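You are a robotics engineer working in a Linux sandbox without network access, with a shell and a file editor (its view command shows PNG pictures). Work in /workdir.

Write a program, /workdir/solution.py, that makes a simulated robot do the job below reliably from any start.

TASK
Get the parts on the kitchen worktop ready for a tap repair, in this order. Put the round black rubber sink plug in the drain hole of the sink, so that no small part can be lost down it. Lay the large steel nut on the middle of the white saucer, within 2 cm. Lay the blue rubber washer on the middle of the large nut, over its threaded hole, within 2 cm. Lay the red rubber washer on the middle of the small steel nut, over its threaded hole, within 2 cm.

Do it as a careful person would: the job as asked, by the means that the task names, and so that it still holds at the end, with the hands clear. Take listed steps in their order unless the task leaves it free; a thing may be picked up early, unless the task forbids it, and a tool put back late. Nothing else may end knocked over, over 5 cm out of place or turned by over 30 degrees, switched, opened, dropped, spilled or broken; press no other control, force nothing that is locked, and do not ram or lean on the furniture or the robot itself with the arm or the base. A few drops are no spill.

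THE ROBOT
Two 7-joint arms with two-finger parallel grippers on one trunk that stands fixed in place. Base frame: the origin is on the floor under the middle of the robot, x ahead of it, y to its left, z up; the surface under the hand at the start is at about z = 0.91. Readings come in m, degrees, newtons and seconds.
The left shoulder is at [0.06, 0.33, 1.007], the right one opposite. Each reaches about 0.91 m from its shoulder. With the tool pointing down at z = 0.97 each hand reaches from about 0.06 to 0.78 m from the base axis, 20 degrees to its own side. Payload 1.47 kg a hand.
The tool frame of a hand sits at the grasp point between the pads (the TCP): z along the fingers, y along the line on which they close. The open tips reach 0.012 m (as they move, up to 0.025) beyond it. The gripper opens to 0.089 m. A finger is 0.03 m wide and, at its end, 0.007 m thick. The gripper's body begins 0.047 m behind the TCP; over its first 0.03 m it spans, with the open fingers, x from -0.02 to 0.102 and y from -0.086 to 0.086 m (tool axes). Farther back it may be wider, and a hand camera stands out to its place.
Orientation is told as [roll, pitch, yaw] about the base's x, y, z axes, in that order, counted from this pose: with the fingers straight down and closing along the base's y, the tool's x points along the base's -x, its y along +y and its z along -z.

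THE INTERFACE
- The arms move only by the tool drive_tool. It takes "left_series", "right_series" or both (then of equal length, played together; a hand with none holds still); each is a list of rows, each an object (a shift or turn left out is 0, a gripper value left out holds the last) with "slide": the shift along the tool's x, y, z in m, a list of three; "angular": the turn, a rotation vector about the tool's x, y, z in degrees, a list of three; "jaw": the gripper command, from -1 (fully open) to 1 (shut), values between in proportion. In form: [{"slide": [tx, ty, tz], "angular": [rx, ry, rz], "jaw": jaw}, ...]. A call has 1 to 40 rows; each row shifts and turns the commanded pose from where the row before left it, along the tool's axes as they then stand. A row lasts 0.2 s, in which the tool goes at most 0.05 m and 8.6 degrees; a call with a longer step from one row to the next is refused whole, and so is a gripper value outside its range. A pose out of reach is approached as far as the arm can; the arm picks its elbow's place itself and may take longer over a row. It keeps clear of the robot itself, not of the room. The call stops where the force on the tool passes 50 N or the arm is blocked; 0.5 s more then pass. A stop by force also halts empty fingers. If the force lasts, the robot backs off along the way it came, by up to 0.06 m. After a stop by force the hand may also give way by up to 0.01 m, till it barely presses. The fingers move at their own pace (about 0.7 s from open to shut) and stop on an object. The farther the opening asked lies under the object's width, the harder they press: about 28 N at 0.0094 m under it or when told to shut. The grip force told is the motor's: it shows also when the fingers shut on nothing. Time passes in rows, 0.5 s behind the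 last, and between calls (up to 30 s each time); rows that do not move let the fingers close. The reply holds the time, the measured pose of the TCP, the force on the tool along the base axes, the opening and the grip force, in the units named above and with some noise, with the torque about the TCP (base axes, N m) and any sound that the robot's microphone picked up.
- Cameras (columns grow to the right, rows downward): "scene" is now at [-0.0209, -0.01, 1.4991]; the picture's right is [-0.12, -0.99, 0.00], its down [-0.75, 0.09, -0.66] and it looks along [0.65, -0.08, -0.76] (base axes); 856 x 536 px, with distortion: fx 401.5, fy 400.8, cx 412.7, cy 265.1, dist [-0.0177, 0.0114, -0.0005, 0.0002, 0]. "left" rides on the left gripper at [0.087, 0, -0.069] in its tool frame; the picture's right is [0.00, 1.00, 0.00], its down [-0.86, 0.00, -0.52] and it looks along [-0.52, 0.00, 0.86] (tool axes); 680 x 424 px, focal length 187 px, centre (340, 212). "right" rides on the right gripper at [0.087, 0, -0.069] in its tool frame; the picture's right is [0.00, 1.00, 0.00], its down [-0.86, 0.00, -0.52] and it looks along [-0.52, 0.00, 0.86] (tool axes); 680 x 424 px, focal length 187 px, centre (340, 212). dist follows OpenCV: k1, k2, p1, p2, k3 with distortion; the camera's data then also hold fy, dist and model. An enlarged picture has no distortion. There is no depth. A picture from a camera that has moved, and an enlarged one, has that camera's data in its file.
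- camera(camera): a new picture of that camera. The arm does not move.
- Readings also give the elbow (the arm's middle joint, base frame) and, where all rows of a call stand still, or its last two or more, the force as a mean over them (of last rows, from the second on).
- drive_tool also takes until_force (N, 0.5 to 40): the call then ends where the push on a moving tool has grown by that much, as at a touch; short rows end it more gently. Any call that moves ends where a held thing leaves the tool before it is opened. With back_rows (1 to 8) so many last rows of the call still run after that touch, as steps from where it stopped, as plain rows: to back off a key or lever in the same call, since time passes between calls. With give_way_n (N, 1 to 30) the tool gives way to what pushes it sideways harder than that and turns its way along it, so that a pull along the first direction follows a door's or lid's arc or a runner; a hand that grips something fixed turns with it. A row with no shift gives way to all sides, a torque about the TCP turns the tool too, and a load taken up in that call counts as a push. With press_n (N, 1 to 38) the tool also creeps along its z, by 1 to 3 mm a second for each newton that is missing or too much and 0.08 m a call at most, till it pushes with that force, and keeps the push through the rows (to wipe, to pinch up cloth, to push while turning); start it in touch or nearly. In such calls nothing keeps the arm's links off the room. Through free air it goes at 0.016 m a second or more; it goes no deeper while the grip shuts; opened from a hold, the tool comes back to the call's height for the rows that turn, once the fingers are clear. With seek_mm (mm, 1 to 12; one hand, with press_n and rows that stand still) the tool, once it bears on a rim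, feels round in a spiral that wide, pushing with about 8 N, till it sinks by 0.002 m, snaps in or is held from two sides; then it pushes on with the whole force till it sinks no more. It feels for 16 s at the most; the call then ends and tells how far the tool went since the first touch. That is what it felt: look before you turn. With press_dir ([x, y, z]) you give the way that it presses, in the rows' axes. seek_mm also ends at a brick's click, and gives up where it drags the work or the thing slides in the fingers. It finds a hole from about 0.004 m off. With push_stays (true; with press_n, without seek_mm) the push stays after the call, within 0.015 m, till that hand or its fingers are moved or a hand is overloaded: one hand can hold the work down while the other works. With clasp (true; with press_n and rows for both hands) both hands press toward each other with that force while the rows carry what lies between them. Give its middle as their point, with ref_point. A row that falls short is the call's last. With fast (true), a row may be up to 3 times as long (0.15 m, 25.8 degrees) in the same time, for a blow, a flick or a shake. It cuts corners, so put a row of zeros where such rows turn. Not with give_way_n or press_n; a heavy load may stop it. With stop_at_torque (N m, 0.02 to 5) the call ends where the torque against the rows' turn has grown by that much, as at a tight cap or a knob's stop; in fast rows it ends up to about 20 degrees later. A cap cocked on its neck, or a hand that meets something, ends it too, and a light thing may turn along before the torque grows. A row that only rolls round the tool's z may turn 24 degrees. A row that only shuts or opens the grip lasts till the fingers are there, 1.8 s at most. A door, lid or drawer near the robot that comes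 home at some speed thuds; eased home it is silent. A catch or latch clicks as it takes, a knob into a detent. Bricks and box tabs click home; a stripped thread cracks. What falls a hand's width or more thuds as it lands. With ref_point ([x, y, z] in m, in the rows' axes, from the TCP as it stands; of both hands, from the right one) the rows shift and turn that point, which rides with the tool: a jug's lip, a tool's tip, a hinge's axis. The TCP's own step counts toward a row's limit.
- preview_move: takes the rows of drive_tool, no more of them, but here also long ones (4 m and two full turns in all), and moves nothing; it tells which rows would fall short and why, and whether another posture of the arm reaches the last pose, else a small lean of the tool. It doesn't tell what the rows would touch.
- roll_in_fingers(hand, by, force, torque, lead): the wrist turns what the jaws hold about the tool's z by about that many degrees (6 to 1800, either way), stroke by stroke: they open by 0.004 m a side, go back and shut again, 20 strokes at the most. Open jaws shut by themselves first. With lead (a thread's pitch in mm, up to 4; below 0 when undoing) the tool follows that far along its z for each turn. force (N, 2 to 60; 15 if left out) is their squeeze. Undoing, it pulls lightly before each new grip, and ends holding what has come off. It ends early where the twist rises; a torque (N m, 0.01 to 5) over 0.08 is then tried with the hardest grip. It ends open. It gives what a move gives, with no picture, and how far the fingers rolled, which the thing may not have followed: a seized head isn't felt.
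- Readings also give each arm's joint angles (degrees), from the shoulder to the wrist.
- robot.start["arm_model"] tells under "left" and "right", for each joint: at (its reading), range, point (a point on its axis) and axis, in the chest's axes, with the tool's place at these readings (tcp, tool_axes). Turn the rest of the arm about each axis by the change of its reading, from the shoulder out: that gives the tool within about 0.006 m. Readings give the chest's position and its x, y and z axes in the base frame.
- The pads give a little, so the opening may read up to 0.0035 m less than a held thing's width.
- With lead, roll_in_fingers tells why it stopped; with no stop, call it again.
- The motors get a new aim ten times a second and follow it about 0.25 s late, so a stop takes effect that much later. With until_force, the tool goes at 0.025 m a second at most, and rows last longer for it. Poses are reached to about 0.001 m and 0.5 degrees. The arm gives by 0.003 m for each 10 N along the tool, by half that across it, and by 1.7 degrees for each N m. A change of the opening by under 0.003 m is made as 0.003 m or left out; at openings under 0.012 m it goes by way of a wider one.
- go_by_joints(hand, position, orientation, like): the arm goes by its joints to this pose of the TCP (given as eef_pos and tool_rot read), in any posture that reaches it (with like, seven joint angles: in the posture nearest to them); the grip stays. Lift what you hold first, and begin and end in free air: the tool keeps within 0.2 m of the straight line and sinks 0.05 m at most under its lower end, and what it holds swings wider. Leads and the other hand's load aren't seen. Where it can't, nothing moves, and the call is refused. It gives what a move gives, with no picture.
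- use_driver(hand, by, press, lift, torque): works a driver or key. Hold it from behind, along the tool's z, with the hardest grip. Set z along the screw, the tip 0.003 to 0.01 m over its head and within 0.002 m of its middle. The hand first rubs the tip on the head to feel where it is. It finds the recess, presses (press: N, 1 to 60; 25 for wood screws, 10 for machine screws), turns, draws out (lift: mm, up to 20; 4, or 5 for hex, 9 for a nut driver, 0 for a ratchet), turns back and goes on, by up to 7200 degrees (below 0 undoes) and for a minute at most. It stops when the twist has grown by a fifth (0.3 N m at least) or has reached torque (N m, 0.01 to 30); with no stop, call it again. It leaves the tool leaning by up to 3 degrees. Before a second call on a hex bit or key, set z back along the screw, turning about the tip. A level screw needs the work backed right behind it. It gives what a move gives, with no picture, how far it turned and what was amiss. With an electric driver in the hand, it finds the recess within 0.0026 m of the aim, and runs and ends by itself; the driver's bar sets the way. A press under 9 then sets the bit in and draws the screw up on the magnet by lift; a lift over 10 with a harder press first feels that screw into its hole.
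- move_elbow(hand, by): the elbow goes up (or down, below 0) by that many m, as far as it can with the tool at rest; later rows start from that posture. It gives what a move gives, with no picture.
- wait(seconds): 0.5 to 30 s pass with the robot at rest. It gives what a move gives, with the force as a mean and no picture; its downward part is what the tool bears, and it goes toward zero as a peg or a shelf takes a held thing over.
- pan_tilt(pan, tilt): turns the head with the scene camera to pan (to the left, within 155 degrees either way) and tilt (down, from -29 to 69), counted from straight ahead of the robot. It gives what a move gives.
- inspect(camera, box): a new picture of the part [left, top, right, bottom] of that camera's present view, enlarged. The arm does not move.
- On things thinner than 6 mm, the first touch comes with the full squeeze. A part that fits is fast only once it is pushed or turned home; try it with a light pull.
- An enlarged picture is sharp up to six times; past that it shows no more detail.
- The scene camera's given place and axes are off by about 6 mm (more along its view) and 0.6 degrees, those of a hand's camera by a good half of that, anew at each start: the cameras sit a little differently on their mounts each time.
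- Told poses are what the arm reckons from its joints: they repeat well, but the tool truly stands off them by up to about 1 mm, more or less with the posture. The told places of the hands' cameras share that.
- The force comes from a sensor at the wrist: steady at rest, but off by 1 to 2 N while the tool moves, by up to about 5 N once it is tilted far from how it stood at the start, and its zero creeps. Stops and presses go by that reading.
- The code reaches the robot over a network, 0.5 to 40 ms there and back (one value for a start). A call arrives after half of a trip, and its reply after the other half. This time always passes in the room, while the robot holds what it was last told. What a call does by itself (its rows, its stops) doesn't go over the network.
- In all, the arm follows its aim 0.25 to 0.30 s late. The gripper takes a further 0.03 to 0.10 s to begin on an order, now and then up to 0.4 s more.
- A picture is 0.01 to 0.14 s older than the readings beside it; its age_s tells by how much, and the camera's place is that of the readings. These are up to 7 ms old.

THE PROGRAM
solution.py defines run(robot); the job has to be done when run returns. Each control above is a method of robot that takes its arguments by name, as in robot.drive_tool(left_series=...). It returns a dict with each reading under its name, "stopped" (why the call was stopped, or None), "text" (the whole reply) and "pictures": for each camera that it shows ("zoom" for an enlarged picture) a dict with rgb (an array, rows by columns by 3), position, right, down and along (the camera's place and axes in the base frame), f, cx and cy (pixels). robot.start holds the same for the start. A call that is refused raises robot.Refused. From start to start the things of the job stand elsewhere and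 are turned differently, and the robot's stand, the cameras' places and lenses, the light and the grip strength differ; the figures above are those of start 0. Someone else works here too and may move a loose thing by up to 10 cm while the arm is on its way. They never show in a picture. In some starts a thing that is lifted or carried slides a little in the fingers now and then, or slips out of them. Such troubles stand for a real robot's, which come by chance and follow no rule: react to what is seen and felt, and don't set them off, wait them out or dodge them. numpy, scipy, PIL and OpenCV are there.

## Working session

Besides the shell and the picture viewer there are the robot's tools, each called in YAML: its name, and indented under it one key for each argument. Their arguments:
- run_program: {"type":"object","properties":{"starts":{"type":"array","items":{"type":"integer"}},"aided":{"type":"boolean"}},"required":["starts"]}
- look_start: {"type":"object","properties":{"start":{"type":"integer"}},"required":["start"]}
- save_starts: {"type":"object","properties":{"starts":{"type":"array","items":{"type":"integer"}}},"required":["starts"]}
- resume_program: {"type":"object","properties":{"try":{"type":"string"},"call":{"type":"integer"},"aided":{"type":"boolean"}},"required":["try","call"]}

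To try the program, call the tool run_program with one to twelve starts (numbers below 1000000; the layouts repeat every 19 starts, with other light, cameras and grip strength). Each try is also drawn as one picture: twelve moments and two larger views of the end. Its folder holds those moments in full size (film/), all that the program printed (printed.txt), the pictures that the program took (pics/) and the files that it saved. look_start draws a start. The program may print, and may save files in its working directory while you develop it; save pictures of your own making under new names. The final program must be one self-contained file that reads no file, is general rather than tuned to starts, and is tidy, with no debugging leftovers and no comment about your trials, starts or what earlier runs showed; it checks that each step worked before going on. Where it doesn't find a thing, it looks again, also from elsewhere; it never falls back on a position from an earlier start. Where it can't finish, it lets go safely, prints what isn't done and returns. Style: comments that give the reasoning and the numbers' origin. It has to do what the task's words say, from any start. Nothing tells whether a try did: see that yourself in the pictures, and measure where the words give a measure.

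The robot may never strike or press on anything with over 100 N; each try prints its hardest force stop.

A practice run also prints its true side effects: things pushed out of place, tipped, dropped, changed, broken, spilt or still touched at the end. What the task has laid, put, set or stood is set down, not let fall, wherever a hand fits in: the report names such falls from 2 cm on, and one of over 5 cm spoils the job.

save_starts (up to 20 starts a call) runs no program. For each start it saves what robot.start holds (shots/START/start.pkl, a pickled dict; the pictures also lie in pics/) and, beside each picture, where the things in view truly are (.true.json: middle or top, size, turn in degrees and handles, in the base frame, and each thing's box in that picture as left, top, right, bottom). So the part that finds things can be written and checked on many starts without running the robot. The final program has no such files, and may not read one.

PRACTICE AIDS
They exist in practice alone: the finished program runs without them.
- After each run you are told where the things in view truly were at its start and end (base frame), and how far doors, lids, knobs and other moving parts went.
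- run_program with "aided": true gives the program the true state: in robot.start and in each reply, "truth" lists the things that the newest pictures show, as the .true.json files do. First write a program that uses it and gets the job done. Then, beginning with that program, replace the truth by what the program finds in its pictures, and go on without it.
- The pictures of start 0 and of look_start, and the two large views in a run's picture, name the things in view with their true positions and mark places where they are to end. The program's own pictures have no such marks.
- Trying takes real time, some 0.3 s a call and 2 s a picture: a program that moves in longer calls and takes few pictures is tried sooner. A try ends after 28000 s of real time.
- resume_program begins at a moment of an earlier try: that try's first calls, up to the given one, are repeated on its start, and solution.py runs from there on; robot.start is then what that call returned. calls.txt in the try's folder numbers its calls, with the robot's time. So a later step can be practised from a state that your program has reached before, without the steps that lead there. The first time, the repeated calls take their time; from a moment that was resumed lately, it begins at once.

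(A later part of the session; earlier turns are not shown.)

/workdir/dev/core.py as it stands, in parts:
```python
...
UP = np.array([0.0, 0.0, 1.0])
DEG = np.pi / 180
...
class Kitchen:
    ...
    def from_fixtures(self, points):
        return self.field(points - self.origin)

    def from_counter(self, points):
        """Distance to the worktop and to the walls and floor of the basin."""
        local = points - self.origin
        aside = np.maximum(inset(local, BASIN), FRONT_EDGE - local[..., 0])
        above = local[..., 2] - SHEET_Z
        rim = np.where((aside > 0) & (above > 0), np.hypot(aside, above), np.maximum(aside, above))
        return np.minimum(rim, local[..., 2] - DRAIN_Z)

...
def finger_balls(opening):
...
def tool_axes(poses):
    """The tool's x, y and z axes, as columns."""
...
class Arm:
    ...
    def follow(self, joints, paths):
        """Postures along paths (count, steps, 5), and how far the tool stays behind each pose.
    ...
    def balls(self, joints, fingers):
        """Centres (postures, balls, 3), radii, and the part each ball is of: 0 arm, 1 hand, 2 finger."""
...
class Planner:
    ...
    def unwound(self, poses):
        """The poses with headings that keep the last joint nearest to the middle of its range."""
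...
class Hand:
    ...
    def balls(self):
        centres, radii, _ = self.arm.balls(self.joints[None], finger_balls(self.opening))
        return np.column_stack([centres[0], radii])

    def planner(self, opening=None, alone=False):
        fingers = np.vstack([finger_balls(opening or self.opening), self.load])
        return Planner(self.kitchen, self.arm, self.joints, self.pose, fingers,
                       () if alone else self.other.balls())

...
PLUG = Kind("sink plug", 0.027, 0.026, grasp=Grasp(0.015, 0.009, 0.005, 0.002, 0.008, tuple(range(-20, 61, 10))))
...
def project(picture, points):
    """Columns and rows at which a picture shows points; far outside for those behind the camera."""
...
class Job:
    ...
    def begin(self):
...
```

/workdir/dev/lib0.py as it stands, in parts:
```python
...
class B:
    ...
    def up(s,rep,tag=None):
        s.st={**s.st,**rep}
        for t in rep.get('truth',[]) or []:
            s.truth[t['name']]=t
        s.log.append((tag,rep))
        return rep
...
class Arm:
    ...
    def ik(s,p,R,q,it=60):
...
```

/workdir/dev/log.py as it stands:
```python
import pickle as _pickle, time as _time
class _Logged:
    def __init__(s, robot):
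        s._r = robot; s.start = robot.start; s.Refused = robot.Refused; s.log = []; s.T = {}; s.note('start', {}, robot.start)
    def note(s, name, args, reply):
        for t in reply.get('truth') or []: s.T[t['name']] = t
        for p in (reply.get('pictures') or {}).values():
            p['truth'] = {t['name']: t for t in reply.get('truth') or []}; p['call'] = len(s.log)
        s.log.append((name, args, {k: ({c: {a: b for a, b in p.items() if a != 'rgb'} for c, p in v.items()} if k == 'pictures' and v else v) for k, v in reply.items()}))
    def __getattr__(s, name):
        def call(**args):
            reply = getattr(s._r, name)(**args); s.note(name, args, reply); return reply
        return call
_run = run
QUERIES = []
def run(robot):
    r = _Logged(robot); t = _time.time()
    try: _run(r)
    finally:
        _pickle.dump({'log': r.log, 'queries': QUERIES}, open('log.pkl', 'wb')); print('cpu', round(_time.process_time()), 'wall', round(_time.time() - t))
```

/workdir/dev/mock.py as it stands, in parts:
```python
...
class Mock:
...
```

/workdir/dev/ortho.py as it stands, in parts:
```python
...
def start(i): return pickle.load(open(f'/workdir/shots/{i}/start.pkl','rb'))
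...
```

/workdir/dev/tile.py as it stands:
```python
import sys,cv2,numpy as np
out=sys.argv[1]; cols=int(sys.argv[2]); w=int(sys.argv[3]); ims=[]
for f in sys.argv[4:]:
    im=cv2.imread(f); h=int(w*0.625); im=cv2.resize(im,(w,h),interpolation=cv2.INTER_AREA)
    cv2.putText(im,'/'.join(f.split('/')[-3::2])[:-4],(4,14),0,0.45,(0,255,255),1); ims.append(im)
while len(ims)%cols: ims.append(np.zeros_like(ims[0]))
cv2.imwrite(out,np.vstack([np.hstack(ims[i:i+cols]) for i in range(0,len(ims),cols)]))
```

```bash
cd /workdir; head -40 runs/010_start5/printed.txt
```

```text
   plug [0.693, -0.082, 0.925] 0 tcp [ 0.6728 -0.1178  0.9894] F [ 0.  -0.7  0.1]
touch True 0.0018
None [ 0.6927 -0.1087  0.9469] [-0.7 -1.4  4.3]
None
   plug [0.691, -0.084, 0.925] 0 tcp [ 0.6824 -0.1267  0.9403] F [ 0.7 -0.6  1.4]
   plug [0.691, -0.084, 0.925] 0 tcp [ 0.6816 -0.1263  0.9845] F [-0.1 -0.6  0. ]
tilt 40 4 asked [-0.01  -0.017  0.   ] moved [-0.002 -0.002  0.   ]
   plug [0.691, -0.084, 0.925] 0 tcp [ 0.6696 -0.1182  0.9872] F [-0.2 -0.4  0.2]
touch True 0.0019
None [ 0.6908 -0.1107  0.947 ] [-2.9 -1.4  6.2]
None
   plug [0.69, -0.088, 0.925] 0 tcp [ 0.6797 -0.1287  0.9408] F [-0.1 -0.6  0. ]
   plug [0.69, -0.088, 0.925] 0 tcp [ 0.6796 -0.1277  0.9855] F [-0.1 -0.3  0. ]
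tilt 40 4 asked [-0.01  -0.017  0.   ] moved [-0.001 -0.004  0.   ]
   plug [0.69, -0.088, 0.925] 0 tcp [ 0.6687 -0.1235  0.9864] F [-0.3 -0.8 -0.5]
touch True 0.002
None [ 0.69   -0.1151  0.9469] [-4.2 -2.2 10.4]
None
   plug [0.689, -0.088, 0.925] 0 tcp [ 0.6805 -0.1284  0.9403] F [1.9 2.6 6.7]
   plug [0.689, -0.088, 0.925] 0 tcp [ 0.6805 -0.1321  0.9782] F [-0.2 -0.7  0. ]
tilt 40 9 asked [-0.01  -0.017  0.   ] moved [-0.001  0.     0.   ]
   plug [0.689, -0.088, 0.925] 0 tcp [ 0.6261 -0.1112  0.9841] F [ 0.  -0.7  0.3]
touch True 0.0018
None [ 0.6548 -0.0997  0.9433] [-1.5 -1.2  4.6]
None
   plug [0.698, -0.077, 0.925] 0 tcp [ 0.6651 -0.0842  0.9432] F [-1.8 -3.3  3.8]
   plug [0.698, -0.077, 0.925] 0 tcp [ 0.665  -0.0823  0.9858] F [ 0.  -1.   0.1]
tilt 62 4 asked [0.01  0.017 0.   ] moved [0.009 0.011 0.   ]
   plug [0.698, -0.077, 0.925] 0 tcp [ 0.6353 -0.0994  0.9845] F [ 0.2 -0.8  0.5]
touch True 0.0018
None [ 0.664  -0.0903  0.9433] [-1.4 -1.4  4.5]
None
   plug [0.698, -0.077, 0.925] 0 tcp [ 0.6544 -0.1056  0.9367] F [1.1 1.1 3.8]
   plug [0.698, -0.077, 0.925] 0 tcp [ 0.6543 -0.1069  0.9793] F [ 0.1 -0.8  0.3]
tilt 62 4 asked [-0.01  -0.017  0.   ] moved [0. 0. 0.]
   plug [0.698, -0.077, 0.925] 0 tcp [ 0.6351 -0.0993  0.9838] F [-0.3 -0.6  0.5]
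touch True 0.0021
None [ 0.6634 -0.09    0.9433] [-5.4 -2.2  9.4]
None
   plug [0.698, -0.077, 0.925] 0 tcp [ 0.6552 -0.1048  0.9366] F [2.  2.5 7.3]
```

```bash
cd /workdir
cat > dev/x.py <<'E'
import sys; sys.path.insert(0,'/workdir/dev')
import mock; from mock import *
import lib0
mock.VERB=False
np.set_printoptions(linewidth=250)
for i,hn in((18,0),(11,1),(11,0),(0,0),(0,1)):
    m=Mock(i);j=Job(m);j.begin();P=m.things[PLUG].foot;h=j.hands[hn];A=lib0.Arm(m.start['arm_model'][h.name],np.array(m.start['chest position']))
    print(i,h.name,(P-m.o).round(3))
    for roll in (-20,-10,0,10,20):
        H,T=np.meshgrid(np.arange(-180,180,4)*DEG,np.arange(-45,72,4)*DEG);H=H.ravel();T=T.ravel()
        poses=np.column_stack([0*H,0*H,0*H,H,T]);R=tool_axes(poses);hd=np.column_stack([np.cos(H),np.sin(H),0*H])
        R=Rotation.from_rotvec(hd*roll*DEG).as_matrix()@R
        way=np.where(T>=0,1,-1);lean=abs(T);rise=np.maximum(np.tan(lean),1e-3)
        d=np.minimum(0.027*np.cos(lean),0.008/rise) # knob as far from the body as it may be
        d=np.where(lean<20*DEG,0.005,d)
        C=P+(0.009+0.012*abs(np.sin(roll*DEG)))*UP-(way*d)[:,None]*hd
        tcp=C-0.025*R[:,:,2]+0.015*way[:,None]*R[:,:,0]
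        bear=np.arctan2(P[1]-h.arm.shoulder[1],P[0]-h.arm.shoulder[0])
        pl=h.planner(0.024,alone=True);poses[:,:3]=tcp;o=pl.unwound(poses)
        q,_=h.arm.follow(h.joints,np.linspace(pl.pose,o,16,axis=1));q,e=A.ik(tcp,R,q[:,-1],it=15)
        c,rad,parts=h.arm.balls(q,finger_balls(0.024));dd=np.minimum(j.kitchen.from_fixtures(c),np.where(parts==2,9,j.kitchen.from_counter(c)))-rad
        r=np.where((e<0.001)&(q[:,3]>27*DEG)&(abs(q[:,6])<168*DEG),dd.min(1),-1)
        for k in np.argsort(-r)[:2]:
            b=dd[k].argmin();print('   roll',roll,round(r[k]*1000,1),'head',round(H[k]/DEG),'tilt',round(T[k]/DEG),'part',parts[b],rad[b],(c[k,b]-j.kitchen.origin).round(3),np.degrees(q[k]).round())
E
OMP_NUM_THREADS=1 python3 dev/x.py
```

```text
18 left [ 0.186 -0.305  0.145]
   roll -20 4.4 head -144 tilt -13 part 1 0.014 [ 0.224 -0.407  1.067] [  -7.   57.  -28.   42.    1.   76. -168.]
   roll -20 3.6 head 92 tilt 71 part 1 0.02 [ 0.186 -0.417  0.936] [ -29.   48.   34.   81. -100.   86.  142.]
   roll -10 3.1 head 88 tilt 67 part 1 0.035 [ 0.19  -0.422  0.99 ] [-26.  44.  26.  81. -92.  77. 129.]
   roll -10 2.8 head 88 tilt 63 part 2 0.016 [ 0.157 -0.344  0.954] [-23.  41.  19.  82. -84.  71. 126.]
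   roll 0 1.8 head 100 tilt 31 part 2 0.016 [ 0.151 -0.349  0.99 ] [-11.  56. -10.  42. -23.  80.  87.]
   roll 0 1.6 head -80 tilt -33 part 1 0.042 [ 0.201 -0.388  1.059] [ -6.  56. -19.  44. -17.  78. -94.]
   roll 10 3.5 head -76 tilt -37 part 1 0.042 [ 0.186 -0.4    1.054] [ -2.  46. -21.  64. -24.  63. -79.]
   roll 10 1.8 head 76 tilt 71 part 2 0.016 [ 0.148 -0.352  0.962] [ -33.   45.   35.   86. -103.   80.  110.]
   roll 20 8.8 head 24 tilt 7 part 1 0.02 [ 0.161 -0.355  1.022] [-11.  63. -29.  30.   5.  83.  -0.]
   roll 20 6.4 head 32 tilt 11 part 1 0.014 [ 0.222 -0.406  1.068] [ -8.  58. -28.  40.   2.  77.   8.]
11 right [ 0.205 -0.341  0.145]
   roll -20 10.8 head 72 tilt 67 part 1 0.02 [ 0.164 -0.445  0.943] [  34.   45.  -35.   84.  108.   63. -136.]
   roll -20 10.8 head 68 tilt 67 part 1 0.02 [ 0.157 -0.442  0.943] [  36.   44.  -35.   87.  110.   59. -136.]
   roll -10 12.5 head 64 tilt 59 part 2 0.016 [ 0.209 -0.408  0.98 ] [  27.   40.  -19.   83.   90.   45. -116.]
   roll -10 12.5 head 64 tilt 55 part 2 0.016 [ 0.135 -0.369  0.969] [  23.   39.  -12.   82.   80.   40. -110.]
   roll 0 12.0 head 56 tilt 63 part 2 0.016 [ 0.136 -0.368  0.967] [  31.   40.  -24.   85.  100.   47. -110.]
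   roll 0 10.1 head 56 tilt 59 part 2 0.016 [ 0.137 -0.366  0.971] [  26.   39.  -16.   84.   89.   41. -104.]
   roll 10 13.9 head 52 tilt 63 part 2 0.016 [ 0.141 -0.369  0.976] [ 29.  41. -22.  84.  98.  47. -99.]
   roll 10 11.6 head 52 tilt 59 part 2 0.016 [ 0.208 -0.418  0.965] [ 23.  40. -14.  82.  87.  43. -92.]
   roll 20 15.0 head -100 tilt -37 part 1 0.026 [ 0.194 -0.396  1.015] [ 4. 40. 17. 78. 28. 33. 88.]
   roll 20 13.3 head -104 tilt -41 part 2 0.016 [ 0.134 -0.37   0.971] [ 4. 39. 18. 81. 34. 29. 85.]
11 left [ 0.205 -0.341  0.145]
   roll -20 -1.2 head 80 tilt -33 part 2 0.016 [ 0.15  -0.292  0.975] [ 9. 62. 29. 42.  6. 56. 90.]
   roll -20 -1.7 head -40 tilt 31 part 1 0.026 [ 0.169 -0.307  1.019] [  9.  63.  33.  40.  -2.  57. -15.]
   roll -10 -5.4 head -60 tilt 39 part 0 0.04 [ 0.037 -0.092  1.097] [  9.  62.  27.  42.  10.  54. -43.]
   roll -10 -6.1 head -56 tilt 35 part 1 0.026 [ 0.164 -0.304  1.013] [ 11.  63.  28.  37.   4.  58. -35.]
   roll 0 -9.7 head 104 tilt -41 part 0 0.04 [ 0.04  -0.093  1.091] [ 13.  65.  19.  35.  19.  60. 115.]
   roll 0 -10.2 head 108 tilt -37 part 2 0.016 [ 0.152 -0.314  0.988] [ 14.  64.  18.  35.  15.  60. 122.]
   roll 10 -4.2 head 120 tilt -37 part 2 0.016 [ 0.158 -0.32   0.996] [ 14.  65.  18.  33.  16.  61. 137.]
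   roll 10 -7.0 head 124 tilt -37 part 1 0.026 [ 0.162 -0.302  1.012] [ 13.  59.  17.  44.  17.  53. 139.]
   roll 20 -2.4 head 136 tilt -33 part 1 0.021 [ 0.124 -0.243  0.964] [ 13.  62.  19.  38.  15.  58. 155.]
   roll 20 -2.8 head -100 tilt 35 part 0 0.04 [ 0.039 -0.089  1.099] [  8.  62.  29.  42.   8.  56. -92.]
0 left [ 0.039 -0.305  0.145]
   roll -20 31.5 head -8 tilt 55 part 1 0.02 [-0.066 -0.276  0.964] [  -8.   10.   42.  124. -125.   16.  151.]
   roll -20 31.5 head -4 tilt 55 part 1 0.02 [-0.067 -0.284  0.964] [  -6.    9.   41.  125. -118.   20.  148.]
   roll -10 21.9 head -36 tilt 59 part 1 0.021 [ 0.025 -0.265  1.059] [-111.  -23.  128.  134.  -44.  -42.   53.]
   roll -10 21.4 head -32 tilt 59 part 1 0.021 [ 0.022 -0.266  1.059] [-95. -32. 110. 134. -44. -46.  65.]
   roll 0 17.5 head 136 tilt -37 part 2 0.016 [ 0.038 -0.246  0.988] [ 18.   8.  17. 127.  22.  10. 150.]
   roll 0 15.3 head -40 tilt 63 part 1 0.02 [-0.046 -0.234  0.947] [-106.  -27.  125.  137.  -35.  -48.   38.]
   roll 10 23.1 head 160 tilt -37 part 1 0.021 [-0.079 -0.256  0.956] [  27.    7.    7.  129.   -7.    6. -157.]
   roll 10 22.8 head 164 tilt -37 part 1 0.02 [ 0.015 -0.277  1.04 ] [  30.    7.    3.  128.  -20.    7. -141.]
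   roll 20 31.2 head 172 tilt -33 part 1 0.021 [-0.084 -0.273  0.964] [  25.    7.    9.  129.    3.    6. -151.]
   roll 20 30.9 head 168 tilt -33 part 1 0.02 [ 0.024 -0.26   1.038] [  21.    7.   13.  129.   16.    7. -167.]
0 right [ 0.039 -0.305  0.145]
   roll -20 31.5 head 0 tilt 55 part 1 0.02 [-0.069 -0.291  0.964] [-62. -51.  98. 126.  -6.  15.  49.]
   roll -20 31.5 head -8 tilt 55 part 1 0.02 [-0.066 -0.276  0.964] [-64. -52. 100. 119.  -6.  26.  56.]
   roll -10 21.9 head -36 tilt 59 part 1 0.021 [ 0.025 -0.265  1.059] [-73. -62. 103.  99.   0.  53.  76.]
   roll -10 21.4 head -32 tilt 59 part 1 0.021 [ 0.022 -0.266  1.059] [-70. -61. 102. 104.  -0.  48.  74.]
   roll 0 17.5 head 136 tilt -37 part 2 0.016 [ 0.038 -0.246  0.988] [ 31.  26.  20.  93. -48.  73. -68.]
   roll 0 16.9 head 140 tilt -37 part 1 0.02 [ 0.015 -0.285  1.04 ] [ 30.  24.  20.  96. -49.  69. -71.]
   roll 10 23.1 head 152 tilt -37 part 1 0.021 [-0.071 -0.24   0.956] [ 32.  24.  18.  95. -49.  71. -86.]
   roll 10 23.1 head 156 tilt -37 part 1 0.021 [-0.075 -0.248  0.956] [ 31.  22.  18.  98. -50.  67. -88.]
   roll 20 31.2 head 172 tilt -33 part 1 0.021 [-0.084 -0.273  0.964] [  35.   21.   13.   99.  -48.   65. -107.]
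   roll 20 30.9 head 168 tilt -33 part 1 0.02 [ 0.024 -0.26   1.038] [  35.   23.   14.   96.  -48.   69. -105.]
```

```bash
cd /workdir; cat > dev/x.py <<'E'
import sys; sys.path.insert(0,'/workdir/dev')
import mock; from mock import *
import lib0
mock.VERB=False
np.set_printoptions(linewidth=250)
for i,hn in((18,0),(11,1),(11,0),(0,0),(0,1)):
    m=Mock(i);j=Job(m);j.begin();P=m.things[PLUG].foot;h=j.hands[hn];A=lib0.Arm(m.start['arm_model'][h.name],np.array(m.start['chest position']))
    print(i,h.name,(P-m.o).round(3))
    for w,sg in ((0.024,0),(0.05,1),(0.05,-1),(0.07,1),(0.07,-1),(0.089,1),(0.089,-1)):
      best=[]
      for roll in (0,-10,10):
       for edge in(1,-1):
        H,T=np.meshgrid(np.arange(-180,180,6)*DEG,np.arange(-42,72,6)*DEG);H=H.ravel();T=T.ravel()
        if edge<0: k=abs(T)<21*DEG;H=H[k];T=T[k]
        poses=np.column_stack([0*H,0*H,0*H,H,T]);R=tool_axes(poses);hd=np.column_stack([np.cos(H),np.sin(H),0*H])
        R=Rotation.from_rotvec(hd*roll*DEG).as_matrix()@R
        way=np.where(T>=0,1,-1);lean=abs(T);rise=np.maximum(np.tan(lean),1e-3)
        d=np.minimum(0.026*np.cos(lean),0.008/rise) if edge>0 else 0.004+0*T
        C=P+(0.009+0.012*abs(np.sin(roll*DEG)))*UP-(way*d)[:,None]*hd
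        tcp=C-0.025*R[:,:,2]+0.015*way[:,None]*R[:,:,0]+sg*(w/2-0.012)*R[:,:,1]
        pl=h.planner(w,alone=True);poses[:,:3]=tcp;o=pl.unwound(poses)
        q,_=h.arm.follow(h.joints,np.linspace(pl.pose,o,12,axis=1));q,e=A.ik(tcp,R,q[:,-1],it=8)
        c,rad,parts=h.arm.balls(q,finger_balls(w));dd=np.minimum(j.kitchen.from_fixtures(c),np.where(parts==2,9,j.kitchen.from_counter(c)))-rad
        r=np.where((e<0.001)&(q[:,3]>27*DEG)&(abs(q[:,6])<168*DEG),dd.min(1),-1)
        k=r.argmax();b=dd[k].argmin();best.append((r[k],roll,f'   w {w} side {sg} roll {roll} edge {edge}: {r[k]*1000:.1f} head {round(H[k]/DEG)} tilt {round(T[k]/DEG)} part {parts[b]} {rad[b]} {(c[k,b]-j.kitchen.origin).round(3)} {np.degrees(q[k]).round()}'))
      print(max(b for b in best if b[1]==0)[2])
      if i==18: print(max(best)[2])
E
OMP_NUM_THREADS=1 python3 dev/x.py
```

```text
18 left [ 0.186 -0.305  0.145]
   w 0.024 side 0 roll 0 edge 1: 3.2 head 102 tilt 30 part 2 0.016 [ 0.153 -0.35   0.991] [-12.  59.  -9.  35. -22.  84.  88.]
   w 0.024 side 0 roll -10 edge 1: 4.7 head 114 tilt 18 part 1 0.011 [ 0.161 -0.308  1.061] [-12.  49. -13.  53. -10.  71.  98.]
   w 0.05 side 1 roll 0 edge 1: -0.7 head 78 tilt 66 part 2 0.016 [ 0.143 -0.352  0.96 ] [-26.  42.  24.  83. -92.  70. 116.]
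   w 0.05 side 1 roll -10 edge 1: 3.1 head 108 tilt 30 part 1 0.02 [ 0.213 -0.4    1.021] [-11.  51. -10.  51. -24.  71. 100.]
   w 0.05 side -1 roll 0 edge 1: -1.5 head -84 tilt -30 part 2 0.016 [ 0.148 -0.347  0.993] [  -8.   59.  -20.   39.  -13.   78. -100.]
   w 0.05 side -1 roll -10 edge -1: 2.8 head -138 tilt -12 part 1 0.035 [ 0.184 -0.328  1.053] [ -12.   59.  -25.   36.    8.   79. -164.]
   w 0.07 side 1 roll 0 edge -1: -1.6 head 60 tilt 12 part 1 0.035 [ 0.18  -0.321  1.051] [-16.  59. -19.  34.   9.  78.  34.]
   w 0.07 side 1 roll 10 edge -1: 10.0 head 42 tilt 12 part 1 0.014 [ 0.235 -0.397  1.077] [-13.  63. -23.  29.   7.  82.  18.]
   w 0.07 side -1 roll 0 edge -1: -1.6 head -120 tilt -12 part 1 0.035 [ 0.18  -0.321  1.051] [ -15.   60.  -21.   34.   11.   78. -146.]
   w 0.07 side -1 roll -10 edge -1: 10.0 head -138 tilt -12 part 1 0.014 [ 0.235 -0.397  1.077] [ -13.   63.  -24.   29.    8.   82. -162.]
   w 0.089 side 1 roll 0 edge -1: 2.4 head 48 tilt 12 part 1 0.035 [ 0.184 -0.326  1.051] [-15.  56. -19.  41.  11.  74.  22.]
   w 0.089 side 1 roll 10 edge -1: 5.7 head 6 tilt 6 part 1 0.02 [ 0.151 -0.359  1.02 ] [ -8.  51. -25.  51.  12.  72. -20.]
   w 0.089 side -1 roll 0 edge -1: 2.4 head -132 tilt -12 part 1 0.035 [ 0.184 -0.326  1.051] [ -14.   56.  -21.   41.   13.   74. -158.]
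   w 0.089 side -1 roll 0 edge -1: 2.4 head -132 tilt -12 part 1 0.035 [ 0.184 -0.326  1.051] [ -14.   56.  -21.   41.   13.   74. -158.]
11 right [ 0.205 -0.341  0.145]
   w 0.024 side 0 roll 0 edge 1: 9.7 head 54 tilt 66 part 1 0.02 [ 0.139 -0.431  0.942] [  38.   42.  -34.   88.  110.   50. -113.]
   w 0.05 side 1 roll 0 edge 1: 4.4 head 48 tilt 66 part 2 0.016 [ 0.13  -0.361  0.965] [  38.   41.  -31.   88.  113.   43. -113.]
   w 0.05 side -1 roll 0 edge 1: 4.8 head 66 tilt 66 part 2 0.016 [ 0.217 -0.418  0.965] [  35.   46.  -36.   83.  105.   65. -113.]
   w 0.07 side 1 roll 0 edge -1: 1.7 head 12 tilt 18 part 2 0.016 [ 0.21 -0.43  1.  ] [ 16.  59.  13.  37. -15.  68.  13.]
   w 0.07 side -1 roll 0 edge -1: 0.9 head -174 tilt -18 part 1 0.035 [ 0.176 -0.347  1.049] [  18.   58.    9.   38.  -14.   67. -161.]
   w 0.089 side 1 roll 0 edge -1: 6.2 head 6 tilt 18 part 1 0.021 [ 0.272 -0.367  1.045] [ 15.  57.  14.  40. -17.  67.  20.]
   w 0.089 side -1 roll 0 edge -1: 6.8 head -174 tilt -18 part 1 0.035 [ 0.177 -0.357  1.049] [  17.   56.    9.   41.  -13.   66. -162.]
11 left [ 0.205 -0.341  0.145]
   w 0.024 side 0 roll 0 edge 1: -9.9 head 108 tilt -36 part 2 0.016 [ 0.152 -0.315  0.988] [ 15.  66.  19.  30.  12.  63. 124.]
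   w 0.05 side 1 roll 0 edge 1: -12.0 head 126 tilt -30 part 1 0.035 [ 0.161 -0.292  1.041] [ 18.  61.  14.  38.   4.  56. 146.]
   w 0.05 side -1 roll 0 edge 1: -12.0 head -54 tilt 30 part 1 0.035 [ 0.161 -0.292  1.041] [ 14.  62.  24.  38.  -6.  56. -30.]
   w 0.07 side 1 roll 0 edge 1: -9.1 head 132 tilt -30 part 1 0.035 [ 0.163 -0.29   1.041] [ 18.  59.  13.  42.   2.  52. 153.]
   w 0.07 side -1 roll 0 edge 1: -9.1 head -48 tilt 30 part 1 0.035 [ 0.163 -0.29   1.041] [ 14.  60.  24.  42.  -9.  53. -23.]
   w 0.089 side 1 roll 0 edge 1: -8.8 head 138 tilt -30 part 1 0.014 [ 0.129 -0.297  1.076] [ 18.  57.  11.  46.   1.  49. 159.]
   w 0.089 side -1 roll 0 edge 1: -8.8 head -42 tilt 30 part 1 0.014 [ 0.129 -0.297  1.076] [ 13.  58.  23.  46. -12.  50. -16.]
0 left [ 0.039 -0.305  0.145]
   w 0.024 side 0 roll 0 edge 1: 15.9 head 138 tilt -36 part 1 0.02 [ 0.017 -0.285  1.04 ] [ 17.   8.  18. 127.  14.  11. 158.]
   w 0.05 side 1 roll 0 edge 1: 18.6 head 156 tilt -36 part 1 0.02 [ 0.007 -0.276  1.056] [  35.    7.   -3.  126.  -23.   12. -151.]
   w 0.05 side -1 roll 0 edge 1: 15.0 head -30 tilt 60 part 1 0.021 [ 0.013 -0.275  1.059] [-85. -39. 102. 136. -38. -43.  61.]
   w 0.07 side 1 roll 0 edge 1: 19.9 head 174 tilt -36 part 2 0.008 [ 0.045 -0.243  0.946] [  37.    7.   -3.  123.  -44.   24. -115.]
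   w 0.07 side -1 roll 0 edge 1: 17.8 head -12 tilt 60 part 1 0.021 [ 0.007 -0.275  1.059] [ -23.   11.   60.  128. -118.   30.  126.]
   w 0.089 side 1 roll 0 edge 1: 23.6 head -174 tilt -36 part 1 0.021 [-0.091 -0.286  0.957] [  39.    8.   -1.  120.  -47.   34. -101.]
   w 0.089 side -1 roll 0 edge 1: 20.8 head 0 tilt 60 part 1 0.02 [-0.071 -0.273  0.953] [ -13.   11.   56.  129. -104.   42.  124.]
0 right [ 0.039 -0.305  0.145]
   w 0.024 side 0 roll 0 edge 1: 15.9 head 138 tilt -36 part 1 0.02 [ 0.017 -0.285  1.04 ] [ 30.  25.  20.  94. -47.  71. -70.]
   w 0.05 side 1 roll 0 edge 1: 18.6 head 156 tilt -36 part 1 0.02 [ 0.007 -0.276  1.056] [ 29.  18.  17. 104. -50.  55. -83.]
   w 0.05 side -1 roll 0 edge 1: 15.0 head -30 tilt 60 part 1 0.021 [ 0.013 -0.275  1.059] [-67. -62. 100. 110.   2.  37.  81.]
   w 0.07 side 1 roll 0 edge 1: 19.9 head 174 tilt -36 part 2 0.008 [ 0.045 -0.243  0.946] [ 28.  13.  14. 113. -50.  39. -97.]
   w 0.07 side -1 roll 0 edge 1: 17.8 head -12 tilt 60 part 1 0.021 [ 0.007 -0.275  1.059] [-62. -57.  99. 124.   4.  13.  68.]
   w 0.089 side 1 roll 0 edge 1: 23.6 head -174 tilt -36 part 1 0.021 [-0.091 -0.286  0.957] [  29.   11.   11.  118.  -47.   28. -110.]
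   w 0.089 side -1 roll 0 edge 1: 20.8 head 0 tilt 60 part 1 0.02 [-0.071 -0.273  0.953] [-63. -51. 101. 131.   5.  -2.  57.]
```

```bash
cd /workdir; python3 dev/tile.py dev/t.png 4 450 $(for i in 0 1 2 3 4 7 11 18; do echo shots/$i/pics/000_left.png shots/$i/pics/000_right.png; done) && echo ok
```

```text
ok
```

View /workdir/dev/t.png

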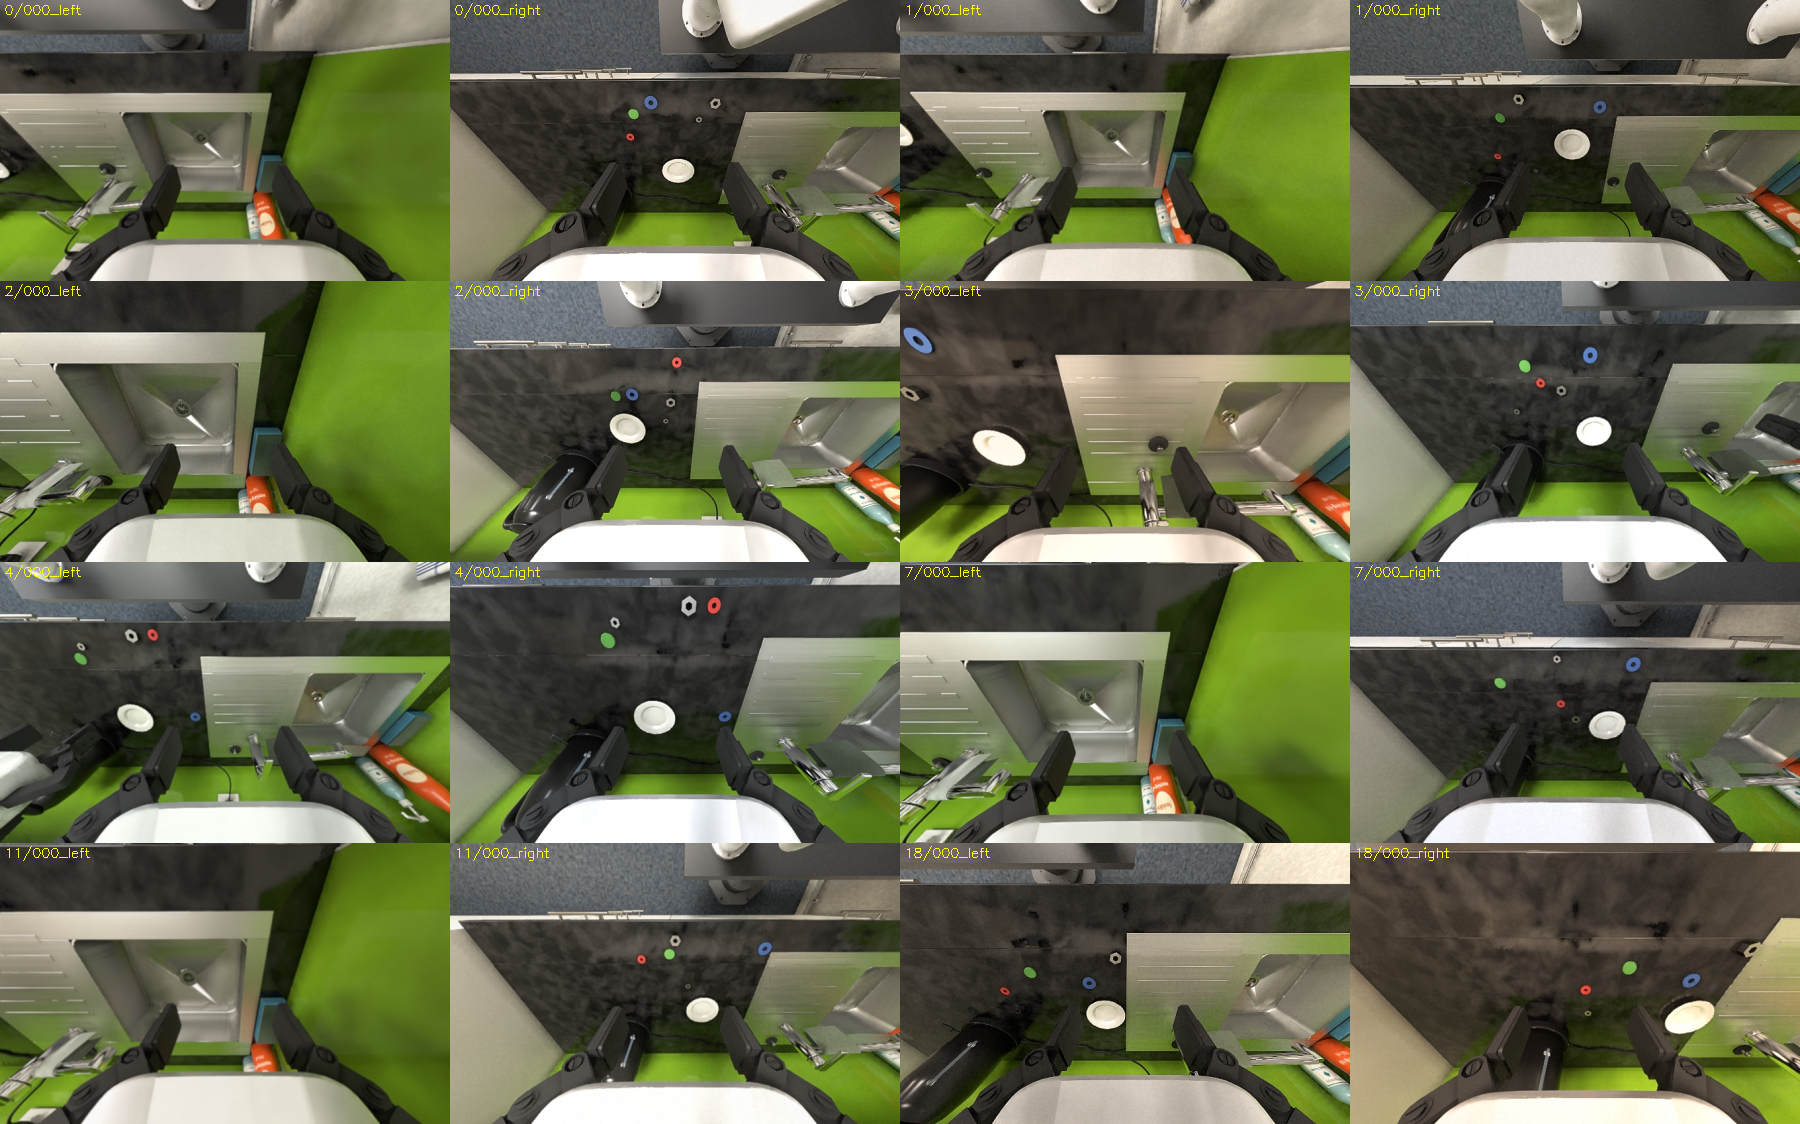

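```bash
cd /workdir; cat > dev/x.py <<'E'
import sys; sys.path.insert(0,'/workdir/dev')
from core import *
import ortho,lib0
# mean of the start pictures, rectified on the fingers' front plane x=0.015 (tool y,z in 0.2 mm px)
Y,Z=np.meshgrid(np.arange(-0.085,0.085,0.0002),np.arange(0.03,-0.07,-0.0002))
out=[]
for i,h in ((2,'left'),(7,'left'),(3,'right'),(18,'left')):
    s=ortho.start(i);pic=s['pictures'][h];R=lib0.rot(s[h+'_tool_rot']);P=np.dstack([0*Y+0.015,Y,Z])@R.T+s[h+'_eef_pos']
    print((np.array(pic['position'])-s[h+'_eef_pos'])@R,np.array(pic['along'])@R,pic['f'],pic['cx'],pic['cy'],s[h+'_width'],s[h+'_tool_rot'])
    u,v=project(pic,P);im=cv2.remap(pic['rgb'],u.astype('f4'),v.astype('f4'),cv2.INTER_CUBIC);im=(255*(im/255)**0.5).astype('u1')[:,:,::-1].copy()
    for y in(-0.0445,0.0445,-0.0515,0.0515): c=int((y+0.085)/0.0002);cv2.line(im,(c,0),(c,500),(0,0,255),1)
    for z in(0.0123,0,-0.0487): r=int((0.03-z)/0.0002);cv2.line(im,(0,r),(850,r),(0,0,255),1)
    out.append(im)
cv2.imwrite('dev/t.png',np.vstack([np.hstack(out[:2]),np.hstack(out[2:])]))
E
python3 dev/x.py
```

```text
[ 0.08581995 -0.0002     -0.06865032] [-5.16295486e-01  2.00000000e-04  8.56400199e-01] 186.8 340.0 212.0 0.0887 [0.0, 0.1, 0.0]
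[ 0.08737734 -0.00080543 -0.06905261] [-0.51741496 -0.00128868  0.85570436] 186.8 340.0 212.0 0.0889 [0.0, -0.1, -0.2]
[ 8.70e-02  1.00e-04 -6.92e-02] [-0.5175  0.001   0.8557] 186.8 340.0 212.0 0.0889 [0.0, 0.0, 0.0]
[ 8.77e-02  1.00e-04 -6.87e-02] [-5.187e-01  8.000e-04  8.549e-01] 186.8 340.0 212.0 0.0888 [0.0, 0.0, 0.0]
```

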